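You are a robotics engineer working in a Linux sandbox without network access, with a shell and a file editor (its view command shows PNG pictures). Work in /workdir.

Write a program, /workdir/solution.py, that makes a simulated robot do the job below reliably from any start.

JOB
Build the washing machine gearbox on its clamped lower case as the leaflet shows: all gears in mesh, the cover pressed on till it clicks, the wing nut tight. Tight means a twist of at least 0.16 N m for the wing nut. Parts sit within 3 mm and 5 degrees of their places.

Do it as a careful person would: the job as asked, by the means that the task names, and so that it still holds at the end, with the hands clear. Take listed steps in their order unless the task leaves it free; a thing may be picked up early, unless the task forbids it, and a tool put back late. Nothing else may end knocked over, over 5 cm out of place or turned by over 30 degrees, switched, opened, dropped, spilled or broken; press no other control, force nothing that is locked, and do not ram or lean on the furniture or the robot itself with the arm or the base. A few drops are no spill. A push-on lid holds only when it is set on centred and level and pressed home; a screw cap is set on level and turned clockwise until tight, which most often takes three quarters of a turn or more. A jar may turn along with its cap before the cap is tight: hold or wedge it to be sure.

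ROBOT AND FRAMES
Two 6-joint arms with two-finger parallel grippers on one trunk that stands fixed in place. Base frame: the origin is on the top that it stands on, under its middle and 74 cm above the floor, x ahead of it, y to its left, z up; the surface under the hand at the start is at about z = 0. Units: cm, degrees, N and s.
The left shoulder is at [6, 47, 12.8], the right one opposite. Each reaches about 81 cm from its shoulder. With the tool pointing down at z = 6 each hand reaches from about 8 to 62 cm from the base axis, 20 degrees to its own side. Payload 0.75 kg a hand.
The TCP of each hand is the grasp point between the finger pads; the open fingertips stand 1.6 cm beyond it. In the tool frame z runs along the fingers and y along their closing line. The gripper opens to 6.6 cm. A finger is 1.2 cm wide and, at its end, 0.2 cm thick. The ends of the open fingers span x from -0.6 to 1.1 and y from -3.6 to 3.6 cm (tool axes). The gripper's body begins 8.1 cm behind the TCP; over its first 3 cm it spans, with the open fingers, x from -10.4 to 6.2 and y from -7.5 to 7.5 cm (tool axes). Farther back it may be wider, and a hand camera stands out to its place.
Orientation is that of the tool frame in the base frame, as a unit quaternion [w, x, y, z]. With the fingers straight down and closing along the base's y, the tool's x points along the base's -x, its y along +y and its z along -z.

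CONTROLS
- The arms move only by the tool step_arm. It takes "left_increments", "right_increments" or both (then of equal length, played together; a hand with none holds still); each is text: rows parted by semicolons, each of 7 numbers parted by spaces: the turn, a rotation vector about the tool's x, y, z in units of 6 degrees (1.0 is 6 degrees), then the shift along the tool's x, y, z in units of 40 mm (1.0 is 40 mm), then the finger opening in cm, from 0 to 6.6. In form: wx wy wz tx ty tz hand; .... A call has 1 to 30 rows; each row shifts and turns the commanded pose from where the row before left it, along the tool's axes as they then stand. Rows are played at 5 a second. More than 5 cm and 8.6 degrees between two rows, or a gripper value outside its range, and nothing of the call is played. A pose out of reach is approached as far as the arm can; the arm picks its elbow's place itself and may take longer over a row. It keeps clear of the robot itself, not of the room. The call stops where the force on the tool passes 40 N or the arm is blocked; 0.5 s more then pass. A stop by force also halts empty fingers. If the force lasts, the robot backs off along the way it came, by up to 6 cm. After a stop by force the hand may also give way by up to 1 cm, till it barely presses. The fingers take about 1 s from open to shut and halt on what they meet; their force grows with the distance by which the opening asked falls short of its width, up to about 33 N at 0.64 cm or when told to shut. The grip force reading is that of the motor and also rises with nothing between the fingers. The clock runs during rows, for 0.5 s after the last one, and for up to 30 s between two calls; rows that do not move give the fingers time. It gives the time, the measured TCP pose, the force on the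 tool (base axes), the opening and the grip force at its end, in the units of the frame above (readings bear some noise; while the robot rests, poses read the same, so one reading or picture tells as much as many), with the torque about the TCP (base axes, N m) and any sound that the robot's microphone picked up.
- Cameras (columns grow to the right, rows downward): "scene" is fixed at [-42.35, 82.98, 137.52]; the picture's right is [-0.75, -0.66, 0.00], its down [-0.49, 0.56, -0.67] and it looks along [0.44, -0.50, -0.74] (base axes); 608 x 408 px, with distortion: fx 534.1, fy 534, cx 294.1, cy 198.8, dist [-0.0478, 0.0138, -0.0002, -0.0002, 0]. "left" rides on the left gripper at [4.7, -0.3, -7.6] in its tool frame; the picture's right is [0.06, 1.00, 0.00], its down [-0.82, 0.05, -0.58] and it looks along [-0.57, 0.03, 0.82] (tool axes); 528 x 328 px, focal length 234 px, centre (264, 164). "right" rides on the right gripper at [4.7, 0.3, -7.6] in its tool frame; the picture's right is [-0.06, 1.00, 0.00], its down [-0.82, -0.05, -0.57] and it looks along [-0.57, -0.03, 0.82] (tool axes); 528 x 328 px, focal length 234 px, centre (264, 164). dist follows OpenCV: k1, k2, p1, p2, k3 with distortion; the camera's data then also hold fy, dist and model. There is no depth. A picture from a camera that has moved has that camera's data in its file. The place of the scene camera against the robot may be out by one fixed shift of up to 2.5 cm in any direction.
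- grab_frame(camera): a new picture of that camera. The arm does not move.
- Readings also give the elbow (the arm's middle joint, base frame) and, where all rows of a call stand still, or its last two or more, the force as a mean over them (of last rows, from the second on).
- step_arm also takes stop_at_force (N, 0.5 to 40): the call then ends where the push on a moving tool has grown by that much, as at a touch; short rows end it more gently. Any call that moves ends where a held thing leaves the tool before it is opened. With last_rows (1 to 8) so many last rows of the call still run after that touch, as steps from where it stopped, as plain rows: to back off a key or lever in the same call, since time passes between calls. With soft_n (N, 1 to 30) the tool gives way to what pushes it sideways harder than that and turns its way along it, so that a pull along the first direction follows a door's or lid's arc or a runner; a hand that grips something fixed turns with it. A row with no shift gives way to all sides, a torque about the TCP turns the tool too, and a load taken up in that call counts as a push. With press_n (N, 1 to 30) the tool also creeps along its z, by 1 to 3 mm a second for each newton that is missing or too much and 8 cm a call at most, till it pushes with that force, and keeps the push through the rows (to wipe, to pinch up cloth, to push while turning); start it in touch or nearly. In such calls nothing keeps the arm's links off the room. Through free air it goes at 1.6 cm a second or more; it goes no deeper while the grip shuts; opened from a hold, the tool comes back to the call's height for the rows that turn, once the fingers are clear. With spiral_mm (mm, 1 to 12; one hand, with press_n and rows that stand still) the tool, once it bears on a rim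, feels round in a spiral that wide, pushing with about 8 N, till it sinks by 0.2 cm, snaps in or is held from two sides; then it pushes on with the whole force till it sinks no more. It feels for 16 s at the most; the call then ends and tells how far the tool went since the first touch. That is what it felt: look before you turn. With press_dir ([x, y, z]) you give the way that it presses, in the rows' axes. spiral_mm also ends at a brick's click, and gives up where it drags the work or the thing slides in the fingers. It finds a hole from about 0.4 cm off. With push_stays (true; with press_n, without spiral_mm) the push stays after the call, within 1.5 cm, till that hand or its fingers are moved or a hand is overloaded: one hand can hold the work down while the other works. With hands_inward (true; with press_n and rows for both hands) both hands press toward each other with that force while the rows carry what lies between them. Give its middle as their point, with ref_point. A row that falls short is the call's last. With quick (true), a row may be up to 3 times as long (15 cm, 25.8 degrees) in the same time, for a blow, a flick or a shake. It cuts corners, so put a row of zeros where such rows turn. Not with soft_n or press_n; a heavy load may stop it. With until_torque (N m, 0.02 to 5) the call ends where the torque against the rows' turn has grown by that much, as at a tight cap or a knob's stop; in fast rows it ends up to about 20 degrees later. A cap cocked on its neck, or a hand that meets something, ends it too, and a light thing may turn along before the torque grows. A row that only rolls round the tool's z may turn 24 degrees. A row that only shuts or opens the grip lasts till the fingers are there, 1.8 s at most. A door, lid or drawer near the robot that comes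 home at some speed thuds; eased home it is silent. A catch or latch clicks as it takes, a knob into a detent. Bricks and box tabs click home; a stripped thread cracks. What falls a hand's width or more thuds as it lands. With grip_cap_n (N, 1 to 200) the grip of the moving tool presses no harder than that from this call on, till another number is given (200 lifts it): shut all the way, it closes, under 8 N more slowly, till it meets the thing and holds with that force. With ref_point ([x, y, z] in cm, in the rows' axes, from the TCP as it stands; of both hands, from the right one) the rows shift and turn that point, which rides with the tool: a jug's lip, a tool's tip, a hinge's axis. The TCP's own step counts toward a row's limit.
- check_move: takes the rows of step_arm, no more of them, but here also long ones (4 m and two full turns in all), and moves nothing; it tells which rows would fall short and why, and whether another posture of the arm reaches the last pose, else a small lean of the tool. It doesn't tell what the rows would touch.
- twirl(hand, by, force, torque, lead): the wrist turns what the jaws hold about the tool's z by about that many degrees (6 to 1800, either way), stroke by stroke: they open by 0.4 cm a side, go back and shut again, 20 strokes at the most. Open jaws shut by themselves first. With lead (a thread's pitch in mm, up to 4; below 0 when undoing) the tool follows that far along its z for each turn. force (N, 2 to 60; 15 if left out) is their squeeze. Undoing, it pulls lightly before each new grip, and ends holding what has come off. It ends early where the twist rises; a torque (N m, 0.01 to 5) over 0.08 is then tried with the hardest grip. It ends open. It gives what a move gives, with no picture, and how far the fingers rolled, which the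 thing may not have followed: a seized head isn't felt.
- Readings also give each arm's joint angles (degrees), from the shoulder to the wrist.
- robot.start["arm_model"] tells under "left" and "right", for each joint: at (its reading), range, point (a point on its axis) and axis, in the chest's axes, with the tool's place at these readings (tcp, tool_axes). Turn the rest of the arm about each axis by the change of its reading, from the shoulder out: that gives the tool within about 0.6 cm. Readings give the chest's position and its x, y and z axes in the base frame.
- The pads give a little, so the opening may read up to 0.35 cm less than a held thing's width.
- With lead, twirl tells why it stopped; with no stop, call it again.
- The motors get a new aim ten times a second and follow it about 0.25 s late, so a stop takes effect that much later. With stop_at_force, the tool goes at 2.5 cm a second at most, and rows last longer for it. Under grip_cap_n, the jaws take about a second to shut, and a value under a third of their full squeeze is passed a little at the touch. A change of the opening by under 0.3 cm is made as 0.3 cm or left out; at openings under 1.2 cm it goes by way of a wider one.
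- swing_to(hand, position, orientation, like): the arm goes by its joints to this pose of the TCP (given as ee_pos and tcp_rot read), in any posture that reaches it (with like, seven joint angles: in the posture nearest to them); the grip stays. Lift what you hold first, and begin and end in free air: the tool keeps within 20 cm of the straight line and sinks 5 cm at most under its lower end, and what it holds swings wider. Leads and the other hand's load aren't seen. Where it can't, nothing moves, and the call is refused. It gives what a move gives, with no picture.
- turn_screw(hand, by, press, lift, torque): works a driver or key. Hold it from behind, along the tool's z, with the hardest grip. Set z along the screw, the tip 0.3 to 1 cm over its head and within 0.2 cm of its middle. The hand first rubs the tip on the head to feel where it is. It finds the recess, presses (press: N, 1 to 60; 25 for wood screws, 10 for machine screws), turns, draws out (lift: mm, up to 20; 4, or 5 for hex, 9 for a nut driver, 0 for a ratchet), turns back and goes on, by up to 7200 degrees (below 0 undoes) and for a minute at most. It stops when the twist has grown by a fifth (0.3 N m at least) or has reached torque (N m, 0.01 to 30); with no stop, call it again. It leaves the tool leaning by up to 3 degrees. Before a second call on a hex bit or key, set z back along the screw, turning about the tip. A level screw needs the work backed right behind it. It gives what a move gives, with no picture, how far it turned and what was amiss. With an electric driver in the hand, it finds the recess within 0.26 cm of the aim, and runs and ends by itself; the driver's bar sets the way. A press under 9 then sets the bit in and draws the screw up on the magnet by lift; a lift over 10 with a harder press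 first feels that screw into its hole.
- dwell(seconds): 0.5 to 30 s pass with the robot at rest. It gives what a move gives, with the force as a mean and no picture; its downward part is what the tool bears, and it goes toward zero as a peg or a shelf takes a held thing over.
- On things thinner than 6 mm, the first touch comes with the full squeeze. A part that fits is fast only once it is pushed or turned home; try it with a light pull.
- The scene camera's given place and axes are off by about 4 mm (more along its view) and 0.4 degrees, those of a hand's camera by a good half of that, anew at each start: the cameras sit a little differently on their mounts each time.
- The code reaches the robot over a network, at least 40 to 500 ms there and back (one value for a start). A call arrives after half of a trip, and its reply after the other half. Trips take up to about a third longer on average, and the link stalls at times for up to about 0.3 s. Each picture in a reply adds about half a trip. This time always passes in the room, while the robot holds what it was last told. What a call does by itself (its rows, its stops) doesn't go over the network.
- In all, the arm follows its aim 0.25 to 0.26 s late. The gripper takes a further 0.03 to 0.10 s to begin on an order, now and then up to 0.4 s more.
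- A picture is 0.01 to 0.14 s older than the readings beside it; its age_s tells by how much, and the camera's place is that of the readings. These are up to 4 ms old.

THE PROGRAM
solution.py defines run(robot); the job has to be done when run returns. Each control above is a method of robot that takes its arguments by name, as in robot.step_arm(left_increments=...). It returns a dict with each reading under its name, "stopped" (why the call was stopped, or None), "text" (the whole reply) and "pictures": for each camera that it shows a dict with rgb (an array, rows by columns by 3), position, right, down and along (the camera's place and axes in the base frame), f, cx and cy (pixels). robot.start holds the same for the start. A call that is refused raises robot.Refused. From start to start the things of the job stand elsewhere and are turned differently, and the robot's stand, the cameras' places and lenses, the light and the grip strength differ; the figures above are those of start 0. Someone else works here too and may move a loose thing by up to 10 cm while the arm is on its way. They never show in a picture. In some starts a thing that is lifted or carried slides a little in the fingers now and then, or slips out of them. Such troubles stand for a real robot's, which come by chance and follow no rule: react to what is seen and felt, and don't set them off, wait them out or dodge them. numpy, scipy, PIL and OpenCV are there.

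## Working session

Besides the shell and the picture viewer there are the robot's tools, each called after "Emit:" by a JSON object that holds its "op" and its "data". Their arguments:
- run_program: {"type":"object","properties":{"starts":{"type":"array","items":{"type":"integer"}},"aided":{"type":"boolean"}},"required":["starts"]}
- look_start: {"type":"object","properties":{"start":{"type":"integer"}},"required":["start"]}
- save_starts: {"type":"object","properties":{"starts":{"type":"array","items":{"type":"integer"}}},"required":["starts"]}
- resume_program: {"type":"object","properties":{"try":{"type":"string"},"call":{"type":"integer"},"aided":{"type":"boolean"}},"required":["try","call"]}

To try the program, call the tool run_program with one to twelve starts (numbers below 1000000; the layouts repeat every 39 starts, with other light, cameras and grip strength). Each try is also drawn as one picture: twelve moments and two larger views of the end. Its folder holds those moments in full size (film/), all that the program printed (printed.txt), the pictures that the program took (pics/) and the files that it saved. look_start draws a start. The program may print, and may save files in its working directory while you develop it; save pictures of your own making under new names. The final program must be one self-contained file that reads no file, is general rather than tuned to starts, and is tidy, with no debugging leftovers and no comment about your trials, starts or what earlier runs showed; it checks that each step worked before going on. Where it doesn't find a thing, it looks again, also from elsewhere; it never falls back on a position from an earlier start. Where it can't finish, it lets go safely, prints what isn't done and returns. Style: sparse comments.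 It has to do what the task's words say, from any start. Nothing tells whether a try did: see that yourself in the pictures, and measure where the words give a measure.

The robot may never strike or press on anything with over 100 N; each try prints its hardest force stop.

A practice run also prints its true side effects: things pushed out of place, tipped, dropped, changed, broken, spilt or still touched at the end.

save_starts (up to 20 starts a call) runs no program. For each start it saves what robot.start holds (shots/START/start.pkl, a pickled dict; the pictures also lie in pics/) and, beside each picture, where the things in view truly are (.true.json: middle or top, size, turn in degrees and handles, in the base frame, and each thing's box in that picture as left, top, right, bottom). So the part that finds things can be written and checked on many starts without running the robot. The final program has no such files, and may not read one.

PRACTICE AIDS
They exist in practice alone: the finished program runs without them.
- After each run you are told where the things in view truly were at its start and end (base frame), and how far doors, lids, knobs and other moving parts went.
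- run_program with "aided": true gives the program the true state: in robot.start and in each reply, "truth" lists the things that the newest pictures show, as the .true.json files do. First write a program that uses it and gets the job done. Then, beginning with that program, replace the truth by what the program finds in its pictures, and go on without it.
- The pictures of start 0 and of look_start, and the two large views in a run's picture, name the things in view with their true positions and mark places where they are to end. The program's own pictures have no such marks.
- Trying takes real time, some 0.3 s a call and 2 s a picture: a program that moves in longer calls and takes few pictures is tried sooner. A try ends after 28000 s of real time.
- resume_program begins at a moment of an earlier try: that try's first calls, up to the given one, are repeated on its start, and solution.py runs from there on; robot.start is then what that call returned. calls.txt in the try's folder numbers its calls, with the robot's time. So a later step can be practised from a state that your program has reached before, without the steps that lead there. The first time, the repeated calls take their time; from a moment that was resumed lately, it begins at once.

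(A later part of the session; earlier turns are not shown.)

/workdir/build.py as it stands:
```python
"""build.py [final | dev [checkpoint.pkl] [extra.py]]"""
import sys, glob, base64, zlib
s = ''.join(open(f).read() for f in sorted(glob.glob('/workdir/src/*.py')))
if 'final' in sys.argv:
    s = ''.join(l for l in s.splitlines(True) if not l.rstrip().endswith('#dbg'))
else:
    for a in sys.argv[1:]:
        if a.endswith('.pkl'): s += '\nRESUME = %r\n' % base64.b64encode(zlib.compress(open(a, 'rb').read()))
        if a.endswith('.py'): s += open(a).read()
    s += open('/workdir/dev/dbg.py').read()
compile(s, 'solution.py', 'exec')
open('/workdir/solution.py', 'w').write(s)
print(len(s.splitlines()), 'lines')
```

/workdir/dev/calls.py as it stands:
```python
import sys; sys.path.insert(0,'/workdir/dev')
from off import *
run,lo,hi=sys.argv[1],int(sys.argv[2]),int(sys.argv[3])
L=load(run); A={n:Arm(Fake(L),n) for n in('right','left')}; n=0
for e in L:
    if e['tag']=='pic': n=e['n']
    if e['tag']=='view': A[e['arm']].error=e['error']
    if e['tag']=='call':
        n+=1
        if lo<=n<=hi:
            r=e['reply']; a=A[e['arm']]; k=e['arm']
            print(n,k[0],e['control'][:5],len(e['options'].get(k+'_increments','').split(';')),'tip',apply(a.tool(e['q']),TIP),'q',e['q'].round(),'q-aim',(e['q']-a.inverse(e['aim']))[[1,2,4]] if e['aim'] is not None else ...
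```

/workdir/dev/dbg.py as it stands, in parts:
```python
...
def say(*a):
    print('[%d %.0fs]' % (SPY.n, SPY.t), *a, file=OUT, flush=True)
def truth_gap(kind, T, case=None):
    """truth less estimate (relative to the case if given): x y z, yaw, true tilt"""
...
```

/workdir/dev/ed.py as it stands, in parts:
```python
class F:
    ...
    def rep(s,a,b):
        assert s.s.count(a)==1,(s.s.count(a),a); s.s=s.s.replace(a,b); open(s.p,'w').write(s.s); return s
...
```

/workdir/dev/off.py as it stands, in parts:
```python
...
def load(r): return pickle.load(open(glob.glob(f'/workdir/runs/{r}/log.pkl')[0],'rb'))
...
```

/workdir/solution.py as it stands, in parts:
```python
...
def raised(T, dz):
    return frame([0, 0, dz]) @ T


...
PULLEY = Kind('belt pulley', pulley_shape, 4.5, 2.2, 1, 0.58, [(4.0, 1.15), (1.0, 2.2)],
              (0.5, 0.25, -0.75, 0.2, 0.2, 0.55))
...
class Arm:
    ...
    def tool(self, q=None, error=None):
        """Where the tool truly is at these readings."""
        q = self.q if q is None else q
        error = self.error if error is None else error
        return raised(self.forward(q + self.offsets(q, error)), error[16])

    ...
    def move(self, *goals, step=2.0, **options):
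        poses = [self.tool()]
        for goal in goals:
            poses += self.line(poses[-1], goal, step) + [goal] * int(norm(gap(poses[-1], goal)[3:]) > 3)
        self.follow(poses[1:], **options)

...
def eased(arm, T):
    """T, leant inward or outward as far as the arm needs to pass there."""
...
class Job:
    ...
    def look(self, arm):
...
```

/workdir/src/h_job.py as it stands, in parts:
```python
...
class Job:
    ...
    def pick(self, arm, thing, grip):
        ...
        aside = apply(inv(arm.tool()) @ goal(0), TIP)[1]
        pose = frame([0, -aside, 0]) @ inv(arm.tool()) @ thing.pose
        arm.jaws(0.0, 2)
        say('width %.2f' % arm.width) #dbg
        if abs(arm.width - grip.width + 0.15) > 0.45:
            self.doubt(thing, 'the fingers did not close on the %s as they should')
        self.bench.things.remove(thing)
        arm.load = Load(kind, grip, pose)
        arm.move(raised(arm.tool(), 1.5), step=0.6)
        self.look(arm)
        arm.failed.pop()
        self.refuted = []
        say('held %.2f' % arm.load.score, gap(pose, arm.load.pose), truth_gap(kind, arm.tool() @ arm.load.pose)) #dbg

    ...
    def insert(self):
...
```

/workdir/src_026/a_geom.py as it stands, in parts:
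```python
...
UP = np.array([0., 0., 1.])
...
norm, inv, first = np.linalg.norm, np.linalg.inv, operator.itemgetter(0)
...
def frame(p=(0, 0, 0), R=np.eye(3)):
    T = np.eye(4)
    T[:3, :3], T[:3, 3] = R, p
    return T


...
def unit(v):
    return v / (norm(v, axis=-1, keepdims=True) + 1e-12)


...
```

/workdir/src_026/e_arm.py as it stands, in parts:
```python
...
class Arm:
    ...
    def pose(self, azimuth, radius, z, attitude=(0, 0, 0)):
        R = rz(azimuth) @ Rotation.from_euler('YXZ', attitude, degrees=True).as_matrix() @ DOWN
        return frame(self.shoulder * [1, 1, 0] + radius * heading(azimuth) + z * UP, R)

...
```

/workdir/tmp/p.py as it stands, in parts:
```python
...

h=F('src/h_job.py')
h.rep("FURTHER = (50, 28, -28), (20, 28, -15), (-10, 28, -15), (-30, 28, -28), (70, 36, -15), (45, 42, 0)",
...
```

Emit:
{"op": "run_program", "data": {"starts": [26,22,14,65,104,61,59,63,60,70,68,66], "aided": true}}

```text
start 26: the program ran to its end; ended at 1305 s after 526 calls; force stops 0; side effects: none; picture: runs/028_start26/film.png
truly, at the start (base frame, cm): planet carrier middle [38.4, 2.5, 1.6], turned -103.0 degrees; planet gear middle [29.0, 2.4, 1.2], turned 69.0 degrees; planet gear middle [23.0, 10.4, 1.2], turned 23.0 degrees; planet gear middle [21.6, -4.7, 1.2], turned -104.0 degrees; planet gear middle [16.0, 20.0, 1.2], turned 176.0 degrees; sun gear shaft middle [24.0, 16.8, 4.0], turned 77.0 degrees; ring gear middle [37.3, 22.2, 0.8], turned -162.0 degrees; belt pulley middle [12.4, -34.2, 1.1], turned 103.0 degrees; gearbox cover middle [38.4, -27.1, 1.4], turned 96.0 degrees; wing nut middle [36.9, -44.8, 1.1], turned 151.0 degrees; leaflet middle [59.1, -7.5, 13.3], turned -88.0 degrees; buzzer middle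 [37.7, 40.5, 1.8], turned -90.0 degrees; white relay middle [32.7, 41.7, 1.9], turned -90.0 degrees; control card middle [37.7, 46.0, 2.5], turned -90.0 degrees; ceramic fuse middle [27.7, 47.5, 2.1], turned -90.0 degrees; rectifier module middle [32.7, 48.0, 2.1], turned -90.0 degrees
truly, at the end (base frame, cm): planet carrier middle [33.7, -11.0, 3.8], turned 178.0 degrees; planet gear middle [30.7, -10.8, 4.2], turned 100.0 degrees; planet gear middle [33.9, -8.0, 4.2], turned -110.0 degrees; planet gear middle [33.5, -14.0, 4.2], turned 160.0 degrees; sun gear shaft middle [33.7, -11.0, 7.0], turned 41.0 degrees; ring gear middle [33.7, -11.0, 3.8], turned 90.0 degrees; belt pulley middle [33.7, -11.0, 8.7], turned 42.0 degrees; gearbox cover middle [33.7, -11.0, 6.0], turned 90.0 degrees; wing nut middle [33.7, -11.0, 10.9], turned -154.0 degrees; rectifier module middle [32.7, 48.0, 2.1], turned -90.0 degrees; black film capacitor middle [37.7, 53.0, 2.5], turned -90.0 degrees; pink parts block middle [32.7, 47.5, 1.2], turned -90.0 degrees; blue can capacitor middle [32.7, 53.7, 2.4], turned -90.0 degrees; leaflet middle [58.8, 73.0, 13.3], turned -90.0 degrees; leaflet middle [59.1, -7.5, 13.3], turned -88.0 degrees
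Trouble: the planet gear is not where it was
Trouble: a pose is beyond the right arm
The gearbox is built.
wall 1814 cpu 160 pics 133

start 22: the program ran to its end; ended at 1112 s after 488 calls; force stops 0; side effects: none; picture: runs/028_start22/film.png
truly, at the start (base frame, cm): planet carrier middle [19.1, -15.7, 1.6], turned 9.0 degrees; planet gear middle [10.6, -14.6, 1.2], turned 103.0 degrees; planet gear middle [19.4, 6.2, 1.2], turned 125.0 degrees; planet gear middle [25.8, -25.3, 1.2], turned -62.0 degrees; planet gear middle [20.6, -2.0, 1.2], turned 12.0 degrees; sun gear shaft middle [29.6, 0.7, 4.0], turned -59.0 degrees; ring gear middle [50.9, 22.5, 0.8], turned 127.0 degrees; belt pulley middle [13.5, -34.1, 1.1], turned -176.0 degrees; gearbox cover middle [39.5, -34.5, 1.4], turned -80.0 degrees; wing nut middle [35.1, -4.8, 1.1], turned -25.0 degrees; leaflet middle [58.7, -14.7, 13.3], turned -93.0 degrees; buzzer middle [37.7, 35.5, 1.8], turned -90.0 degrees; white relay middle [32.7, 36.7, 1.9], turned -90.0 degrees; control card middle [37.7, 41.0, 2.5], turned -90.0 degrees; rectifier module middle [32.7, 43.0, 2.1], turned -90.0 degrees; pink parts block middle [32.7, 42.5, 1.2], turned -90.0 degrees
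truly, at the end (base frame, cm): planet carrier middle [33.7, -16.0, 3.8], turned -2.0 degrees; planet gear middle [33.9, -13.0, 4.2], turned 100.0 degrees; planet gear middle [30.7, -15.8, 4.2], turned 11.0 degrees; ring gear middle [33.7, -16.0, 3.8], turned 90.0 degrees; belt pulley middle [33.7, -16.0, 8.7], turned 146.0 degrees; gearbox cover middle [33.7, -16.0, 6.0], turned -90.0 degrees; wing nut middle [33.7, -16.0, 10.9], turned 29.0 degrees; control card middle [37.7, 41.0, 2.5], turned -90.0 degrees; buzzer middle [37.7, 35.5, 1.8], turned -90.0 degrees; black film capacitor middle [37.7, 48.0, 2.5], turned -90.0 degrees; rectifier module middle [32.7, 43.0, 2.1], turned -90.0 degrees; white relay middle [32.7, 36.7, 1.9], turned -90.0 degrees; blue can capacitor middle [32.7, 48.7, 2.4], turned -90.0 degrees; pink parts block middle [32.7, 42.5, 1.2], turned -90.0 degrees; leaflet middle [58.7, -14.7, 13.3], turned -93.0 degrees; leaflet middle [58.8, 68.0, 13.3], turned -90.0 degrees
Trouble: a pose is beyond the right arm
The gearbox is built.
wall 1709 cpu 149 pics 120

start 14: the program ran to its end; ended at 1187 s after 549 calls; force stops 0; side effects: none; picture: runs/028_start14/film.png
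truly, at the start (base frame, cm): planet carrier middle [41.4, 6.8, 1.6], turned -85.0 degrees; planet gear middle [18.3, -15.5, 1.2], turned -58.0 degrees; planet gear middle [22.5, 5.8, 1.2], turned 109.0 degrees; planet gear middle [23.4, -3.5, 1.2], turned 107.0 degrees; planet gear middle [38.6, -18.1, 1.2], turned -25.0 degrees; sun gear shaft middle [26.4, 27.9, 4.0], turned -162.0 degrees; ring gear middle [42.2, 27.7, 0.8], turned -35.0 degrees; belt pulley middle [17.3, -30.7, 1.1], turned 151.0 degrees; gearbox cover middle [44.2, -33.8, 1.4], turned -83.0 degrees; wing nut middle [13.3, -1.2, 1.1], turned 167.0 degrees; leaflet middle [62.7, -7.0, 13.3], turned -88.0 degrees; buzzer middle [42.7, 45.5, 1.8], turned -90.0 degrees; white relay middle [37.7, 46.7, 1.9], turned -90.0 degrees
truly, at the end (base frame, cm): planet carrier middle [38.7, -6.0, 3.8], turned 178.0 degrees; planet gear middle [38.5, -9.0, 4.2], turned -80.0 degrees; planet gear middle [38.9, -3.0, 4.2], turned 100.0 degrees; planet gear middle [35.7, -5.9, 4.2], turned 10.0 degrees; sun gear shaft middle [38.7, -6.0, 7.0], turned 132.0 degrees; ring gear middle [38.7, -6.0, 3.8], turned -90.0 degrees; belt pulley middle [38.7, -6.0, 8.7], turned 69.0 degrees; gearbox cover middle [38.7, -6.0, 6.0], turned -90.0 degrees; wing nut middle [38.7, -6.0, 10.9], turned -156.0 degrees; buzzer middle [42.7, 45.5, 1.8], turned -90.0 degrees; white relay middle [37.7, 46.7, 1.9], turned -90.0 degrees; control card middle [42.7, 51.0, 2.5], turned -90.0 degrees; rectifier module middle [37.7, 53.0, 2.1], turned -90.0 degrees; ceramic fuse middle [32.7, 52.5, 2.1], turned -90.0 degrees; pink parts block middle [37.7, 52.5, 1.2], turned -90.0 degrees; black film capacitor middle [42.7, 58.0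, 2.5], turned -90.0 degrees
Trouble: the right arm stopped: stopped in row 12 (right hand): the held thing left the tool; the commanded pose is now the measured one
The gearbox is built.
wall 1729 cpu 176 pics 135

start 65: the program ran to its end; ended at 1372 s after 555 calls; force stops 0; side effects: none; picture: runs/028_start65/film.png
truly, at the start (base frame, cm): planet carrier middle [38.4, 2.5, 1.6], turned -103.0 degrees; planet gear middle [29.0, 2.4, 1.2], turned 69.0 degrees; planet gear middle [23.0, 10.4, 1.2], turned 23.0 degrees; planet gear middle [21.6, -4.7, 1.2], turned -104.0 degrees; planet gear middle [16.0, 20.0, 1.2], turned 176.0 degrees; sun gear shaft middle [24.0, 16.8, 4.0], turned 77.0 degrees; ring gear middle [37.3, 22.2, 0.8], turned -162.0 degrees; belt pulley middle [12.4, -34.2, 1.1], turned 103.0 degrees; gearbox cover middle [38.4, -27.1, 1.4], turned 96.0 degrees; wing nut middle [36.9, -44.8, 1.1], turned 151.0 degrees; leaflet middle [59.1, -7.5, 13.3], turned -88.0 degrees; buzzer middle [37.7, 40.5, 1.8], turned -90.0 degrees; white relay middle [32.7, 41.7, 1.9], turned -90.0 degrees; control card middle [37.7, 46.0, 2.5], turned -90.0 degrees; ceramic fuse middle [27.7, 47.5, 2.1], turned -90.0 degrees; rectifier module middle [32.7, 48.0, 2.1], turned -90.0 degrees
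truly, at the end (base frame, cm): planet carrier middle [33.7, -11.0, 3.8], turned 178.0 degrees; planet gear middle [33.9, -8.0, 4.2], turned 70.0 degrees; planet gear middle [30.7, -10.9, 4.2], turned 10.0 degrees; sun gear shaft middle [33.7, -11.0, 7.0], turned 12.0 degrees; ring gear middle [33.7, -11.0, 3.8], turned 90.0 degrees; belt pulley middle [33.7, -11.0, 8.7], turned 76.0 degrees; gearbox cover middle [33.7, -11.0, 6.0], turned 90.0 degrees; wing nut middle [33.7, -11.0, 10.9], turned -149.0 degrees; buzzer middle [37.7, 40.5, 1.8], turned -90.0 degrees; control card middle [37.7, 46.0, 2.5], turned -90.0 degrees; white relay middle [32.7, 41.7, 1.9], turned -90.0 degrees; rectifier module middle [32.7, 48.0, 2.1], turned -90.0 degrees; black film capacitor middle [37.7, 53.0, 2.5], turned -90.0 degrees; pink parts block middle [32.7, 47.5, 1.2], turned -90.0 degrees; blue can capacitor middle [32.7, 53.7, 2.4], turned -90.0 degrees; ceramic fuse middle [27.7, 47.5, 2.1], turned -90.0 degrees
Trouble: a pose is beyond the right arm
Trouble: the right arm stopped: stopped in row 3 (right hand): the held thing left the tool; the commanded pose is now the measured one
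The gearbox is built.
wall 1874 cpu 152 pics 133

start 104: the program ran to its end; ended at 1168 s after 548 calls; force stops 0; side effects: none; picture: runs/028_start104/film.png
truly, at the start (base frame, cm): planet carrier middle [38.4, 2.5, 1.6], turned -103.0 degrees; planet gear middle [29.0, 2.4, 1.2], turned 69.0 degrees; planet gear middle [23.0, 10.4, 1.2], turned 23.0 degrees; planet gear middle [21.6, -4.7, 1.2], turned -104.0 degrees; planet gear middle [16.0, 20.0, 1.2], turned 176.0 degrees; sun gear shaft middle [24.0, 16.8, 4.0], turned 77.0 degrees; ring gear middle [37.3, 22.2, 0.8], turned -162.0 degrees; belt pulley middle [12.4, -34.2, 1.1], turned 103.0 degrees; gearbox cover middle [38.4, -27.1, 1.4], turned 96.0 degrees; wing nut middle [36.9, -44.8, 1.1], turned 151.0 degrees; buzzer middle [37.7, 40.5, 1.8], turned -90.0 degrees; white relay middle [32.7, 41.7, 1.9], turned -90.0 degrees; leaflet middle [59.1, -7.5, 13.3], turned -88.0 degrees; control card middle [37.7, 46.0, 2.5], turned -90.0 degrees; ceramic fuse middle [27.7, 47.5, 2.1], turned -90.0 degrees; rectifier module middle [32.7, 48.0, 2.1], turned -90.0 degrees
truly, at the end (base frame, cm): planet carrier middle [33.7, -11.0, 3.8], turned 178.0 degrees; planet gear middle [33.9, -8.0, 4.2], turned 70.0 degrees; planet gear middle [30.7, -10.8, 4.2], turned -20.0 degrees; planet gear middle [33.5, -14.0, 4.2], turned 160.0 degrees; sun gear shaft middle [33.7, -11.0, 7.0], turned 42.0 degrees; ring gear middle [33.7, -11.0, 3.8], turned 90.0 degrees; belt pulley middle [33.7, -11.0, 8.7], turned 90.0 degrees; gearbox cover middle [33.7, -11.0, 6.0], turned 90.0 degrees; wing nut middle [33.7, -11.0, 10.9], turned -153.0 degrees; buzzer middle [37.7, 40.5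, 1.8], turned -90.0 degrees; control card middle [37.7, 46.0, 2.5], turned -90.0 degrees; white relay middle [32.7, 41.7, 1.9], turned -90.0 degrees; rectifier module middle [32.7, 48.0, 2.1], turned -90.0 degrees; black film capacitor middle [37.7, 53.0, 2.5], turned -90.0 degrees; pink parts block middle [32.7, 47.5, 1.2], turned -90.0 degrees; blue can capacitor middle [32.7, 53.7, 2.4], turned -90.0 degrees
Trouble: the fingers did not close on the planet gear as they should
Trouble: a pose is beyond the right arm
The gearbox is built.
wall 1670 cpu 156 pics 136

start 61: the program ran to its end; ended at 990 s after 484 calls; force stops 0; side effects: none; picture: runs/028_start61/film.png
truly, at the start (base frame, cm): planet carrier middle [19.1, -15.7, 1.6], turned 9.0 degrees; planet gear middle [10.6, -14.6, 1.2], turned 103.0 degrees; planet gear middle [19.4, 6.2, 1.2], turned 125.0 degrees; planet gear middle [25.8, -25.3, 1.2], turned -62.0 degrees; planet gear middle [20.6, -2.0, 1.2], turned 12.0 degrees; sun gear shaft middle [29.6, 0.7, 4.0], turned -59.0 degrees; ring gear middle [50.9, 22.5, 0.8], turned 127.0 degrees; belt pulley middle [13.5, -34.1, 1.1], turned -176.0 degrees; gearbox cover middle [39.4, -34.5, 1.4], turned -80.0 degrees; wing nut middle [35.1, -4.8, 1.1], turned -25.0 degrees; buzzer middle [37.7, 35.5, 1.8], turned -90.0 degrees; leaflet middle [58.7, -14.7, 13.3], turned -93.0 degrees; white relay middle [32.7, 36.7, 1.9], turned -90.0 degrees; control card middle [37.7, 41.0, 2.5], turned -90.0 degrees; rectifier module middle [32.7, 43.0, 2.1], turned -90.0 degrees; pink parts block middle [32.7, 42.5, 1.2], turned -90.0 degrees
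truly, at the end (base frame, cm): planet carrier middle [33.7, -16.0, 3.8], turned -2.0 degrees; planet gear middle [33.9, -13.0, 4.2], turned 100.0 degrees; planet gear middle [30.7, -15.9, 4.2], turned 11.0 degrees; sun gear shaft middle [33.7, -16.0, 7.0], turned -78.0 degrees; ring gear middle [33.7, -16.0, 3.8], turned 90.0 degrees; belt pulley middle [33.7, -16.0, 8.7], turned 149.0 degrees; gearbox cover middle [33.7, -16.0, 6.0], turned -90.0 degrees; wing nut middle [33.7, -16.0, 10.9], turned 28.0 degrees; control card middle [37.7, 41.0, 2.5], turned -90.0 degrees; buzzer middle [37.7, 35.5, 1.8], turned -90.0 degrees; rectifier module middle [32.7, 43.0, 2.1], turned -90.0 degrees; white relay middle [32.7, 36.7, 1.9], turned -90.0 degrees; pink parts block middle [32.7, 42.5, 1.2], turned -90.0 degrees; leaflet middle [58.7, -14.7, 13.3], turned -93.0 degrees
Trouble: the left arm stopped: stopped in row 5 (left hand): the held thing left the tool; the commanded pose is now the measured one
Trouble: the belt pulley is not where it was
The gearbox is built.
wall 1641 cpu 156 pics 119

start 59: the program ran to its end; ended at 1130 s after 553 calls; force stops 0; side effects: none; picture: runs/028_start59/film.png
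truly, at the start (base frame, cm): planet carrier middle [35.3, 9.2, 1.6], turned -88.0 degrees; planet gear middle [12.9, 3.3, 1.2], turned -80.0 degrees; planet gear middle [7.6, 11.3, 1.2], turned 0.0 degrees; planet gear middle [27.5, 20.6, 1.2], turned -103.0 degrees; planet gear middle [20.0, 4.4, 1.2], turned 45.0 degrees; sun gear shaft middle [16.9, 21.5, 4.0], turned 112.0 degrees; ring gear middle [38.5, 26.3, 0.8], turned -71.0 degrees; belt pulley middle [5.6, -23.5, 1.1], turned -102.0 degrees; gearbox cover middle [29.7, -23.9, 1.4], turned -140.0 degrees; wing nut middle [18.1, -4.6, 1.1], turned -153.0 degrees; leaflet middle [52.9, -10.9, 13.3], turned -87.0 degrees; buzzer middle [32.7, 45.5, 1.8], turned -90.0 degrees; white relay middle [27.7, 46.7, 1.9], turned -90.0 degrees; control card middle [32.7, 51.0, 2.5], turned -90.0 degrees; rectifier module middle [27.7, 53.0, 2.1], turned -90.0 degrees; pink parts block middle [27.7, 52.5, 1.2], turned -90.0 degrees
truly, at the end (base frame, cm): planet carrier middle [28.7, -6.0, 3.8], turned -92.0 degrees; planet gear middle [25.7, -5.8, 4.2], turned 10.0 degrees; planet gear middle [28.9, -3.0, 4.2], turned 40.0 degrees; sun gear shaft middle [28.7, -6.0, 7.0], turned 72.0 degrees; ring gear middle [28.7, -6.0, 3.8], turned -90.0 degrees; belt pulley middle [28.7, -6.0, 8.7], turned -159.0 degrees; gearbox cover middle [28.7, -6.0, 6.0], turned -90.0 degrees; wing nut middle [28.7, -6.0, 10.9], turned -135.0 degrees; buzzer middle [32.7, 45.5, 1.8], turned -90.0 degrees; rectifier module middle [27.7, 53.0, 2.1], turned -90.0 degrees; pink parts block middle [27.7, 52.5, 1.2], turned -90.0 degrees; leaflet middle [52.9, -10.9, 13.3], turned -87.0 degrees
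Trouble: the planet gear is not where it was
The gearbox is built.
wall 1689 cpu 151 pics 131

start 63: the program ran to its end; ended at 1150 s after 489 calls; force stops 0; side effects: none; picture: runs/028_start63/film.png
truly, at the start (base frame, cm): planet carrier middle [35.6, -4.1, 1.6], turned -90.0 degrees; planet gear middle [-3.6, -10.6, 1.2], turned 161.0 degrees; planet gear middle [18.5, -20.7, 1.2], turned -16.0 degrees; planet gear middle [26.5, 19.1, 1.2], turned 154.0 degrees; planet gear middle [11.9, -19.9, 1.2], turned 59.0 degrees; sun gear shaft middle [16.2, 13.8, 4.0], turned -69.0 degrees; ring gear middle [35.3, 7.7, 0.8], turned 6.0 degrees; belt pulley middle [23.7, -60.0, 1.1], turned 42.0 degrees; gearbox cover middle [31.7, -35.0, 1.4], turned 13.0 degrees; wing nut middle [37.0, -45.7, 1.1], turned 47.0 degrees; control card middle [32.7, 36.0, 2.5], turned -90.0 degrees; leaflet middle [53.8, 63.0, 13.3], turned -90.0 degrees; rectifier module middle [27.7, 38.0, 2.1], turned -90.0 degrees; pink parts block middle [27.7, 37.5, 1.2], turned -90.0 degrees; buzzer middle [32.7, 30.5, 1.8], turned -90.0 degrees; white relay middle [27.7, 31.7, 1.9], turned -90.0 degrees
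truly, at the end (base frame, cm): planet carrier middle [28.7, -21.0, 3.8], turned -92.0 degrees; planet gear middle [25.7, -20.9, 4.2], turned -50.0 degrees; planet gear middle [28.5, -24.0, 4.2], turned 130.0 degrees; planet gear middle [28.8, -18.0, 4.2], turned 40.0 degrees; ring gear middle [28.7, -21.0, 3.8], turned 90.0 degrees; belt pulley middle [28.7, -21.0, 8.7], turned 109.0 degrees; gearbox cover middle [28.7, -21.0, 6.0], turned 90.0 degrees; wing nut middle [28.7, -21.0, 10.9], turned 30.0 degrees; control card middle [32.7, 36.0, 2.5], turned -90.0 degrees; buzzer middle [32.7, 30.5, 1.8], turned -90.0 degrees; rectifier module middle [27.7, 38.0, 2.1], turned -90.0 degrees; pink parts block middle [27.7, 37.5, 1.2], turned -90.0 degrees; white relay middle [27.7, 31.7, 1.9], turned -90.0 degrees; leaflet middle [54.3, -21.4, 13.3], turned -91.0 degrees; ceramic fuse middle [22.7, 37.5, 2.1], turned -90.0 degrees
The gearbox is built.
wall 1811 cpu 168 pics 116

start 60: the program ran to its end; ended at 1124 s after 524 calls; force stops 0; side effects: none; picture: runs/028_start60/film.png
truly, at the start (base frame, cm): planet carrier middle [20.3, -18.8, 1.6], turned 178.0 degrees; planet gear middle [28.3, 8.0, 1.2], turned -15.0 degrees; planet gear middle [9.0, -10.5, 1.2], turned -177.0 degrees; planet gear middle [34.9, -7.1, 1.2], turned 166.0 degrees; planet gear middle [23.6, -5.0, 1.2], turned 1.0 degrees; sun gear shaft middle [45.4, 0.3, 4.0], turned -110.0 degrees; ring gear middle [37.5, 12.8, 0.8], turned 88.0 degrees; belt pulley middle [30.1, -55.7, 1.1], turned 100.0 degrees; gearbox cover middle [22.1, -36.0, 1.4], turned -15.0 degrees; wing nut middle [43.7, -61.8, 1.1], turned -132.0 degrees; blue can capacitor middle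 [37.7, 38.7, 2.4], turned -90.0 degrees; black film capacitor middle [42.7, 38.0, 2.5], turned -90.0 degrees; rectifier module middle [37.7, 33.0, 2.1], turned -90.0 degrees; control card middle [42.7, 31.0, 2.5], turned -90.0 degrees; pink parts block middle [37.7, 32.5, 1.2], turned -90.0 degrees; white relay middle [37.7, 26.7, 1.9], turned -90.0 degrees
truly, at the end (base frame, cm): sun gear shaft middle [38.7, -26.0, 7.0], turned -138.0 degrees; ring gear middle [38.7, -26.0, 3.8], turned 90.0 degrees; belt pulley middle [38.7, -26.0, 8.7], turned 133.0 degrees; gearbox cover middle [38.7, -26.0, 6.0], turned -90.0 degrees; wing nut middle [38.7, -26.0, 10.9], turned -169.0 degrees; black film capacitor middle [42.7, 38.0, 2.5], turned -90.0 degrees; control card middle [42.7, 31.0, 2.5], turned -90.0 degrees; pink parts block middle [37.7, 32.5, 1.2], turned -90.0 degrees; leaflet middle [60.9, -32.7, 13.3], turned -93.0 degrees; white relay middle [37.7, 26.7, 1.9], turned -90.0 degrees; buzzer middle [42.7, 25.5, 1.8], turned -90.0 degrees; leaflet middle [63.8, 58.0, 13.3], turned -90.0 degrees
Trouble: the planet gear is not where it was
The gearbox is built.
wall 1750 cpu 185 pics 127

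start 70: the program ran to its end; ended at 1188 s after 514 calls; force stops 0; side effects: none; picture: runs/028_start70/film.png
truly, at the start (base frame, cm): planet carrier middle [43.1, 12.9, 1.6], turned 85.0 degrees; planet gear middle [19.2, 16.6, 1.2], turned 116.0 degrees; planet gear middle [33.3, 34.5, 1.2], turned -75.0 degrees; planet gear middle [51.1, 0.3, 1.2], turned -9.0 degrees; planet gear middle [16.3, 3.4, 1.2], turned 34.0 degrees; sun gear shaft middle [30.6, 5.0, 4.0], turned 55.0 degrees; ring gear middle [53.1, 27.1, 0.8], turned 6.0 degrees; belt pulley middle [15.9, -28.4, 1.1], turned -87.0 degrees; gearbox cover middle [42.6, -25.5, 1.4], turned 81.0 degrees; wing nut middle [26.2, -23.3, 1.1], turned -39.0 degrees; leaflet middle [65.1, -17.1, 13.3], turned -90.0 degrees; white relay middle [37.7, 46.7, 1.9], turned -90.0 degrees; ceramic fuse middle [32.7, 52.5, 2.1], turned -90.0 degrees; control card middle [42.7, 51.0, 2.5], turned -90.0 degrees; rectifier module middle [37.7, 53.0, 2.1], turned -90.0 degrees; pink parts block middle [37.7, 52.5, 1.2], turned -90.0 degrees
truly, at the end (base frame, cm): ring gear middle [38.7, -6.0, 3.8], turned -90.0 degrees; belt pulley middle [38.7, -6.0, 8.7], turned -94.0 degrees; gearbox cover middle [38.7, -6.0, 6.0], turned 90.0 degrees; wing nut middle [38.7, -6.0, 10.9], turned 25.0 degrees; buzzer middle [42.7, 45.5, 1.8], turned -90.0 degrees; white relay middle [37.7, 46.7, 1.9], turned -90.0 degrees; control card middle [42.7, 51.0, 2.5], turned -90.0 degrees; rectifier module middle [37.7, 53.0, 2.1], turned -90.0 degrees; ceramic fuse middle [32.7, 52.5, 2.1], turned -90.0 degrees; pink parts block middle [37.7, 52.5, 1.2], turned -90.0 degrees; black film capacitor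 middle [42.7, 58.0, 2.5], turned -90.0 degrees; blue can capacitor middle [37.7, 58.7, 2.4], turned -90.0 degrees; leaflet middle [65.1, -17.1, 13.3], turned -90.0 degrees
Trouble: the planet carrier is not where it was
The gearbox is built.
wall 1715 cpu 147 pics 124

start 68: the program ran to its end; ended at 1336 s after 518 calls; force stops 0; side effects: none; picture: runs/028_start68/film.png
truly, at the start (base frame, cm): planet carrier middle [35.3, 11.9, 1.6], turned 58.0 degrees; planet gear middle [42.7, 24.8, 1.2], turned -92.0 degrees; planet gear middle [48.5, -13.9, 1.2], turned -106.0 degrees; planet gear middle [46.3, -0.4, 1.2], turned 85.0 degrees; planet gear middle [26.5, -1.0, 1.2], turned 28.0 degrees; sun gear shaft middle [28.9, -19.1, 4.0], turned 35.0 degrees; ring gear middle [53.9, 22.5, 0.8], turned -3.0 degrees; belt pulley middle [21.9, -41.5, 1.1], turned -82.0 degrees; gearbox cover middle [42.4, -30.4, 1.4], turned -175.0 degrees; wing nut middle [20.8, -12.3, 1.1], turned -180.0 degrees; leaflet middle [64.0, -12.7, 13.3], turned -88.0 degrees; buzzer middle [42.7, 40.5, 1.8], turned -90.0 degrees; white relay middle [37.7, 41.7, 1.9], turned -90.0 degrees; control card middle [42.7, 46.0, 2.5], turned -90.0 degrees; ceramic fuse middle [32.7, 47.5, 2.1], turned -90.0 degrees; rectifier module middle [37.7, 48.0, 2.1], turned -90.0 degrees
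truly, at the end (base frame, cm): ring gear middle [38.7, -11.0, 3.8], turned -90.0 degrees; belt pulley middle [38.7, -11.0, 8.7], turned -88.0 degrees; gearbox cover middle [38.7, -11.0, 6.0], turned -90.0 degrees; wing nut middle [38.7, -11.0, 10.9], turned -150.0 degrees; buzzer middle [42.7, 40.5, 1.8], turned -90.0 degrees; control card middle [42.7, 46.0, 2.5], turned -90.0 degrees; white relay middle [37.7, 41.7, 1.9], turned -90.0 degrees; rectifier module middle [37.7, 48.0, 2.1], turned -90.0 degrees; black film capacitor middle [42.7, 53.0, 2.5], turned -90.0 degrees; pink parts block middle [37.7, 47.5, 1.2], turned -90.0 degrees; ceramic fuse middle [32.7, 47.5, 2.1], turned -90.0 degrees; blue can capacitor middle [37.7, 53.7, 2.4], turned -90.0 degrees; leaflet middle [64.0, -12.7, 13.3], turned -88.0 degrees; leaflet middle [63.8, 73.0, 13.3], turned -90.0 degrees
The gearbox is built.
wall 1853 cpu 148 pics 128

start 66: the program ran to its end; ended at 1254 s after 523 calls; force stops 0; side effects: none; picture: runs/028_start66/film.png
truly, at the start (base frame, cm): planet carrier middle [36.5, 9.6, 1.6], turned -67.0 degrees; planet gear middle [14.2, -7.7, 1.2], turned 79.0 degrees; planet gear middle [17.2, 6.3, 1.2], turned 144.0 degrees; planet gear middle [30.4, 34.1, 1.2], turned -94.0 degrees; planet gear middle [11.7, 24.3, 1.2], turned 152.0 degrees; sun gear shaft middle [15.8, 12.6, 4.0], turned -15.0 degrees; ring gear middle [47.9, 28.6, 0.8], turned 39.0 degrees; belt pulley middle [43.5, -39.7, 1.1], turned 101.0 degrees; gearbox cover middle [26.0, -24.9, 1.4], turned -104.0 degrees; wing nut middle [13.2, -34.4, 1.1], turned 64.0 degrees; leaflet middle [53.8, -6.0, 13.3], turned -90.0 degrees; buzzer middle [32.7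, 45.5, 1.8], turned -90.0 degrees; white relay middle [27.7, 46.7, 1.9], turned -90.0 degrees; control card middle [32.7, 51.0, 2.5], turned -90.0 degrees; rectifier module middle [27.7, 53.0, 2.1], turned -90.0 degrees; ceramic fuse middle [22.7, 52.5, 2.1], turned -90.0 degrees
truly, at the end (base frame, cm): planet carrier middle [28.7, -6.0, 3.8], turned -92.0 degrees; planet gear middle [25.7, -5.9, 4.2], turned -80.0 degrees; sun gear shaft middle [28.7, -6.0, 7.0], turned -48.0 degrees; ring gear middle [28.7, -6.0, 3.8], turned 90.0 degrees; belt pulley middle [28.7, -6.0, 8.7], turned 150.0 degrees; gearbox cover middle [28.7, -6.0, 6.0], turned -90.0 degrees; wing nut middle [28.7, -6.0, 10.9], turned 37.0 degrees; buzzer middle [32.7, 45.5, 1.8], turned -90.0 degrees; control card middle [32.7, 51.0, 2.5], turned -90.0 degrees; white relay middle [27.7, 46.7, 1.9], turned -90.0 degrees; rectifier module middle [27.7, 53.0, 2.1], turned -90.0 degrees; black film capacitor middle [32.7, 58.0, 2.5], turned -90.0 degrees; pink parts block middle [27.7, 52.5, 1.2], turned -90.0 degrees; ceramic fuse middle [22.7, 52.5, 2.1], turned -90.0 degrees; blue can capacitor middle [27.7, 58.7, 2.4], turned -90.0 degrees; leaflet middle [53.8, -6.0, 13.3], turned -90.0 degrees
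The gearbox is built.
wall 1901 cpu 156 pics 129
```

```bash
cd /workdir; python3 build.py final; for s in 26 22 65 104 61; do echo == $s; awk '/checkpoint belt/{f=1} /checkpoint wing/{f=0} f' runs/028_start$s/say.txt | grep -v "lower\|line up\|====\|width" | cut -c1-170 | head -12; done; grep -B3 -A4 "did not close" runs/028_start104/say.txt | cut -c1-180; ls runs/028_start26/film | head -20
```

```text
1965 lines
== 26
[321 784s] plan belt pulley [ 12.56 -34.08] cost 3.8
[333 810s] grasp belt pulley right miss [-0.01  0.09  0.05] q [ 64. -12. 148.  -1.  60.  -3.] {T [-0.18 -0.06  0.  ] yaw 0 tilt 0/0.0 foot 0.0}
[336 814s] held 0.83 [ 0.24 -0.12 -0.08 -0.02 -0.02  0.  ] {T [-0.11 -0.13  0.01] yaw 0 tilt 0/0.3 foot 1.5}
[339 822s] slid [24.1  -8.93  2.7   0.23  0.67  0.07]
[339 822s] TROUBLE a pose is beyond the right arm
[348 841s] plan belt pulley [18.62 -8.96] cost 0.0
[360 868s] grasp belt pulley right miss [-0.05 -0.05  0.02] q [ 72.  19. 105.  -1.  56.  -1.] {T [-0.   -0.13  0.  ] yaw 0 tilt 0/0.0 foot 0.0}
[363 872s] held 0.86 [ 0.32 -0.18  0.04 -0.04 -0.08 -0.01] {T [-0.01 -0.15  0.06] yaw 0 tilt 0/0.3 foot 1.5}
[374 901s] seated belt pulley 0.84 [ 0.62 -0.38 16.29  0.02  0.07  0.05] {T [ 0.06 -0.27  0.  ] yaw -0 tilt 0/0.0 foot 7.6}
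== 22
[281 626s] plan belt pulley [ 13.83 -34.19] cost 3.3
[293 648s] grasp belt pulley right miss [0.03 0.06 0.1 ] q [ 57. -11. 147.   2.  61.   3.] {T [-0.33  0.13  0.  ] yaw -0 tilt 0/0.0 foot 0.0}
[296 653s] held 0.77 [-0.03 -0.25 -0.13  0.   -0.02 -0.  ] {T [-0.33  0.11 -0.  ] yaw 0 tilt 0/0.3 foot 1.3}
[299 660s] slid [ 20.71 -11.1   -9.24   0.33   0.5   -0.02]
[299 660s] TROUBLE a pose is beyond the right arm
[308 678s] plan belt pulley [ 18.63 -14.84] cost 0.0
[319 699s] grasp belt pulley right miss [ 0.04 -0.05  0.11] q [ 67.  10. 118.   2.  53.   2.] {T [-0.03  0.02  0.  ] yaw -0 tilt 0/0.0 foot 0.0}
[322 704s] held 0.75 [ 0.23 -0.23 -0.    0.   -0.   -0.04] {T [-0.02  0.03  0.05] yaw -0 tilt 0/0.3 foot 1.2}
[336 736s] seated belt pulley 0.78 [ 0.41 -0.22  3.47  0.1   0.01 -0.06] {T [-0.05 -0.26  0.  ] yaw 0 tilt 0/0.0 foot 7.6}
== 65
[319 787s] plan belt pulley [ 12.54 -34.09] cost 3.9
[330 810s] grasp belt pulley right miss [-0.03  0.01  0.16] q [ 62. -13. 148.  -0.  60.   0.] {T [-0.16 -0.05  0.  ] yaw 0 tilt 0/0.0 foot 0.0}
[333 815s] held 0.84 [ 0.14 -0.21 -0.08  0.02  0.02  0.02] {T [-0.1  -0.04 -0.03] yaw 0 tilt 0/0.3 foot 1.5}
[336 823s] slid [ 21.16 -14.11   8.13   0.37   0.66   0.14]
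[336 823s] TROUBLE a pose is beyond the right arm
[345 842s] plan belt pulley [18.64 -8.95] cost 0.0
[358 872s] grasp belt pulley right miss [ 0.03 -0.07 -0.05] q [ 72.  19. 105.  -1.  57.  -2.] {T [-0.03 -0.13  0.  ] yaw -0 tilt 0/0.0 foot 0.0}
[361 876s] held 0.85 [ 0.21 -0.21 -0.01 -0.04 -0.08 -0.04] {T [ 0.02 -0.1   0.12] yaw -0 tilt 0/0.4 foot 1.4}
[373 907s] seated belt pulley 0.74 [ 0.54 -0.47 22.    0.03  0.04  0.02] {T [ 0.05 -0.16  0.  ] yaw -0 tilt 0/0.0 foot 7.6}
== 104
[345 725s] plan belt pulley [ 12.6  -34.11] cost 4.0
[358 749s] grasp belt pulley right miss [0.03 0.06 0.03] q [ 60. -12. 148.   1.  60.   3.] {T [-0.19 -0.1   0.  ] yaw -0 tilt 0/0.0 foot 0.0}
[361 753s] held 0.80 [ 0.29 -0.28  0.01  0.03  0.03  0.02] {T [-0.15 -0.11  0.01] yaw -0 tilt 0/0.2 foot 1.5}
[364 760s] slid [ 22.47 -16.39  -6.09   0.5    0.61   0.15]
[364 760s] TROUBLE a pose is beyond the right arm
[373 775s] plan belt pulley [18.11 -8.85] cost 0.0
[386 798s] grasp belt pulley right miss [-0.04 -0.04  0.03] q [ 72.  19. 105.  -1.  57.   2.] {T [-0.01 -0.13  0.  ] yaw 0 tilt 0/0.0 foot 0.0}
[389 802s] held 0.78 [ 0.33 -0.18 -0.01  0.03  0.02 -0.04] {T [-0.03 -0.13  0.07] yaw 0 tilt 0/0.3 foot 1.4}
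[400 826s] seated belt pulley 0.84 [ 0.23 -0.56 19.77 -0.01 -0.    0.01] {T [ 0.02 -0.28  0.  ] yaw -0 tilt 0/0.0 foot 7.6}
== 61
[296 584s] plan belt pulley [ 13.83 -34.21] cost 3.3
[303 597s] TROUBLE the belt pulley is not where it was
[310 608s] plan belt pulley [ 17.31 -28.57] cost 0.5
[321 627s] grasp belt pulley right miss [ 0.07 -0.    0.12] q [ 57.  -5. 139.   2.  56.   1.] {T [-0.24 -0.03  0.  ] yaw -0 tilt 0/0.0 foot 0.0}
[324 631s] held 0.85 [ 0.3  -0.32 -0.04  0.01 -0.03 -0.  ] {T [-0.21 -0.01  0.06] yaw -0 tilt 0/0.3 foot 1.5}
[335 656s] seated belt pulley 0.81 [ 0.81 -0.17 -2.88  0.04  0.03 -0.02] {T [-0.06 -0.21  0.03] yaw 0 tilt 0/0.2 foot 7.6}
[106 242s] plan planet gear [22.84 10.5 ] cost 0.5
[117 263s] grasp planet gear right miss [ 0.01 -0.06  0.11] q [74. 52. 44. -2. 76.  4.] {T [ 0.15 -0.13  0.  ] yaw 15 tilt 0/0.0 foot 0.0}
[118 264s] width 0.00
[118 264s] TROUBLE the fingers did not close on the planet gear as they should
[126 284s] ==== checkpoint planet gear
[126 284s] plan planet gear [22.76 10.88] cost 1.0
[136 309s] grasp planet gear right miss [0.05 0.02 0.02] q [ 73.  55.  38.   2.  80. -29.] {T [ 0.06 -0.13  0.03] yaw 15 tilt 0/0.4 foot 0.0}
[137 311s] width 1.61
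00_0s.png
01_58s.png
02_124s.png
03_156s.png
04_223s.png
05_315s.png
06_439s.png
07_608s.png
08_837s.png
09_985s.png
10_1154s.png
11_1305s.png
```

```bash
cd /workdir && cp solution.py tmp/solution_028.py && cat > dev/e11.py <<'E'


def _probe(self):
    arm = self.main
    for k in range(8):
        arm.move(eased(arm, raised(arm.tool(), 0.6)), step=0.3)
        self.look(arm)
        T = arm.tool() @ arm.load.pose
        say('probe', T[:3, 3], arm.q.round(), arm.reply['right_contact_force'], truth_gap(PULLEY, T))
        if k in (2, 5): self.robot.grab_frame(camera='scene')
    raise SystemExit
Job.insert = _probe
E
python3 build.py runs/028_start22/ck_281.pkl dev/e11.py
```

```text
2090 lines
```

Emit:
{"op": "resume_program", "data": {"try": "028_start22", "call": 281, "aided": true}}

```text
start 22: the program ran to its end; ended at 677 s after 33 calls; force stops 0; side effects: gb pulley is still touched; picture: runs/029_start22/film.png
truly, at the start (base frame, cm): planet carrier middle [19.1, -15.7, 1.6], turned 9.0 degrees; planet gear middle [10.6, -14.6, 1.2], turned 103.0 degrees; planet gear middle [19.4, 6.2, 1.2], turned 125.0 degrees; planet gear middle [25.8, -25.3, 1.2], turned -62.0 degrees; planet gear middle [20.6, -2.0, 1.2], turned 12.0 degrees; sun gear shaft middle [29.6, 0.7, 4.0], turned -59.0 degrees; ring gear middle [50.9, 22.5, 0.8], turned 127.0 degrees; belt pulley middle [13.5, -34.1, 1.1], turned -176.0 degrees; gearbox cover middle [39.5, -34.5, 1.4], turned -80.0 degrees; wing nut middle [35.1, -4.8, 1.1], turned -25.0 degrees; leaflet middle [58.7, -14.7, 13.3], turned -93.0 degrees; buzzer middle [37.7, 35.5, 1.8], turned -90.0 degrees; white relay middle [32.7, 36.7, 1.9], turned -90.0 degrees; control card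 middle [37.7, 41.0, 2.5], turned -90.0 degrees; rectifier module middle [32.7, 43.0, 2.1], turned -90.0 degrees; pink parts block middle [32.7, 42.5, 1.2], turned -90.0 degrees
truly, at the end (base frame, cm): sun gear shaft middle [33.7, -16.0, 7.0], turned -65.0 degrees; ring gear middle [33.7, -16.0, 3.8], turned 90.0 degrees; belt pulley middle [13.7, -34.1, 7.0], turned 167.0 degrees; gearbox cover middle [33.7, -16.0, 6.0], turned -90.0 degrees; wing nut middle [35.1, -4.8, 1.1], turned -25.0 degrees; control card middle [37.7, 41.0, 2.5], turned -90.0 degrees; buzzer middle [37.7, 35.5, 1.8], turned -90.0 degrees; black film capacitor middle [37.7, 48.0, 2.5], turned -90.0 degrees; rectifier module middle [32.7, 43.0, 2.1], turned -90.0 degrees; white relay middle [32.7, 36.7, 1.9], turned -90.0 degrees; blue can capacitor middle [32.7, 48.7, 2.4], turned -90.0 degrees; pink parts block middle [32.7, 42.5, 1.2], turned -90.0 degrees; leaflet middle [58.8, 68.0, 13.3], turned -90.0 degrees
EXC SystemExit()
wall 51 cpu 6 pics 16
```

```bash
cd /workdir && cp tmp/solution_028.py solution.py; grep "\] probe\|TROUB" runs/029_start22/say.txt | cut -c1-200
```

```text
[298 656s] probe [ 13.81 -34.4    1.7 ] [ 56. -14. 145.   3.  66.   2.] [0.4, 1.5, -0.9] {T [-0.31  0.09  0.  ] yaw 0 tilt 0/0.3 foot 1.7}
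[300 659s] probe [ 13.79 -34.51   2.21] [ 56. -15. 145.   3.  67.   2.] [0.1, -1.3, -2.3] {T [-0.28  0.11 -0.01] yaw 0 tilt 0/0.3 foot 2.2}
[302 661s] probe [ 13.91 -34.39   2.76] [ 56. -16. 144.   3.  69.   2.] [1.6, -0.5, -2.6] {T [-0.32  0.11 -0.05] yaw -0 tilt 8/7.9 foot 1.9}
[305 665s] probe [ 14.17 -34.22   3.37] [ 56. -17. 144.   2.  70.   2.] [0.0, 0.7, -2.4] {T [-0.36  0.07  0.08] yaw 0 tilt 18/17.1 foot 1.6}
[307 668s] probe [ 14.26 -34.07   4.  ] [ 56. -17. 143.   2.  72.   2.] [1.0, 1.7, -3.1] {T [-0.29  0.11 -0.01] yaw 0 tilt 24/23.2 foot 1.6}
[309 671s] probe [ 14.36 -33.96   4.75] [ 56. -18. 142.   2.  74.   2.] [-1.2, -1.3, -1.1] {T [-0.27  0.14 -0.04] yaw -0 tilt 26/25.7 foot 2.1}
[312 674s] probe [ 14.3  -33.83   5.41] [ 56. -19. 141.   3.  76.   3.] [1.7, 1.5, -0.8] {T [-0.31  0.11 -0.01] yaw -0 tilt 26/25.6 foot 2.8}
[314 677s] probe [ 14.26 -33.85   6.02] [ 56. -20. 141.   3.  77.   3.] [1.6, 2.4, 0.7] {T [-0.27  0.12 -0.01] yaw -0 tilt 26/25.6 foot 3.4}
```

```bash
cd /workdir && python3 - <<'E'
import sys; sys.path.insert(0,'dev')
from ed import F
h=F('src/h_job.py')
h.rep("""        arm.move(raised(arm.tool(), 1.5), step=0.6)
""","""        outward = (thing.pose[:3, 3] - arm.shoulder) * [1, 1, 0]
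        clear = unit(outward) * max(0, 12 + kind.radius - norm(outward))  # the arm's base overhangs its foot
        arm.move(frame(clear + 1.5 * UP) @ arm.tool(), step=0.6)
""")
E
python3 dev/calls.py 028_start104 110 119; grep -h "\] width" runs/028_start104/say.txt | awk '{printf "%s ",$NF}'; echo; grep -h " held " runs/028_start104/say.txt | cut -c1-150 | head -6; python3 dev/show.py 028_start104 110 139 planet
```

```text
110 r step_ 8 tip [22.87 10.42  3.5 ] q [74. 52. 42. -2. 79.  4.] q-aim [1.33 0.67 0.21] F [-2.4, -7.4, -1.9] 0.01 w 3.81
112 r step_ 6 tip [22.88 10.51  3.57] q [74. 52. 42. -2. 79.  4.] q-aim [1.43 0.39 0.27] F [-1.3, -3.0, -2.5] 0.0 w 3.81
113 r step_ 6 tip [22.83 10.5   3.16] q [74. 52. 42. -2. 79.  4.] q-aim [1.72 0.48 0.1 ] F [-2.2, -7.9, -2.6] -0.03 w 3.81
114 r step_ 7 tip [22.89 10.5   1.78] q [74. 53. 43. -2. 77.  4.] q-aim [ 1.94  0.45 -0.04] F [-0.3, -0.9, -1.0] 0.03 w 3.81
116 r step_ 6 tip [22.82 10.43  1.92] q [74. 52. 44. -2. 76.  4.] q-aim [ 1.29  1.11 -0.3 ] F [0.4, 1.1, -0.2] -0.01 w 3.81
117 r step_ 6 tip [22.86 10.47  1.98] q [74. 52. 44. -2. 76.  4.] q-aim [ 1.21  1.17 -0.44] F [-1.7, -5.1, -1.0] 0.01 w 3.81
118 r step_ 3 tip [22.88 10.58  2.35] q [74. 52. 44. -2. 77.  4.] q-aim [1.28 0.34 0.16] F [-0.9, -0.8, 0.0] 0.02 w 0.0
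119 r step_ 2 tip [22.9  10.65  2.34] q [74. 52. 43. -2. 76.  4.] q-aim [1.72 0.3  0.03] F [2.9, 9.1, 3.3] 0.0 w 0.0
4.95 1.67 1.61 0.00 1.61 1.61 1.61 1.10 1.10 1.10 1.10 2.55 2.88 2.84 1.58 
[42 127s] held 0.85 [ 0.05 -0.15  0.29 -0.02  0.01  0.03] {T [ 0.08 -0.31 -0.04] yaw -0 tilt 0/0.5 foot 1.5}
[69 176s] held 0.68 [ 0.06  0.51  0.06 -0.01 -0.    0.03] {T [ 0.17 -0.25  0.01] yaw 14 tilt 0/0.3 foot 1.8}
[92 216s] held 0.72 [-0.31 -0.07  0.76  0.02 -0.01 -0.01] {T [ 0.03 -0.17  0.06] yaw 14 tilt 0/0.3 foot 1.5}
[139 313s] held 0.71 [ 0.28  0.47  0.86 -0.02  0.04  0.  ] {T [ 0.14 -0.17  0.08] yaw 14 tilt 0/0.5 foot 1.7}
[162 360s] held 0.72 [ 0.28  0.27 -0.12 -0.    0.01  0.02] {T [ 0.28 -0.03 -0.03] yaw 14 tilt 0/0.3 foot 1.5}
[184 402s] held 0.70 [-0.12 -0.16  0.06  0.05  0.03 -0.04] {T [ 0.12 -0.1   0.06] yaw 14 tilt 0/0.3 foot 1.5}
12
```

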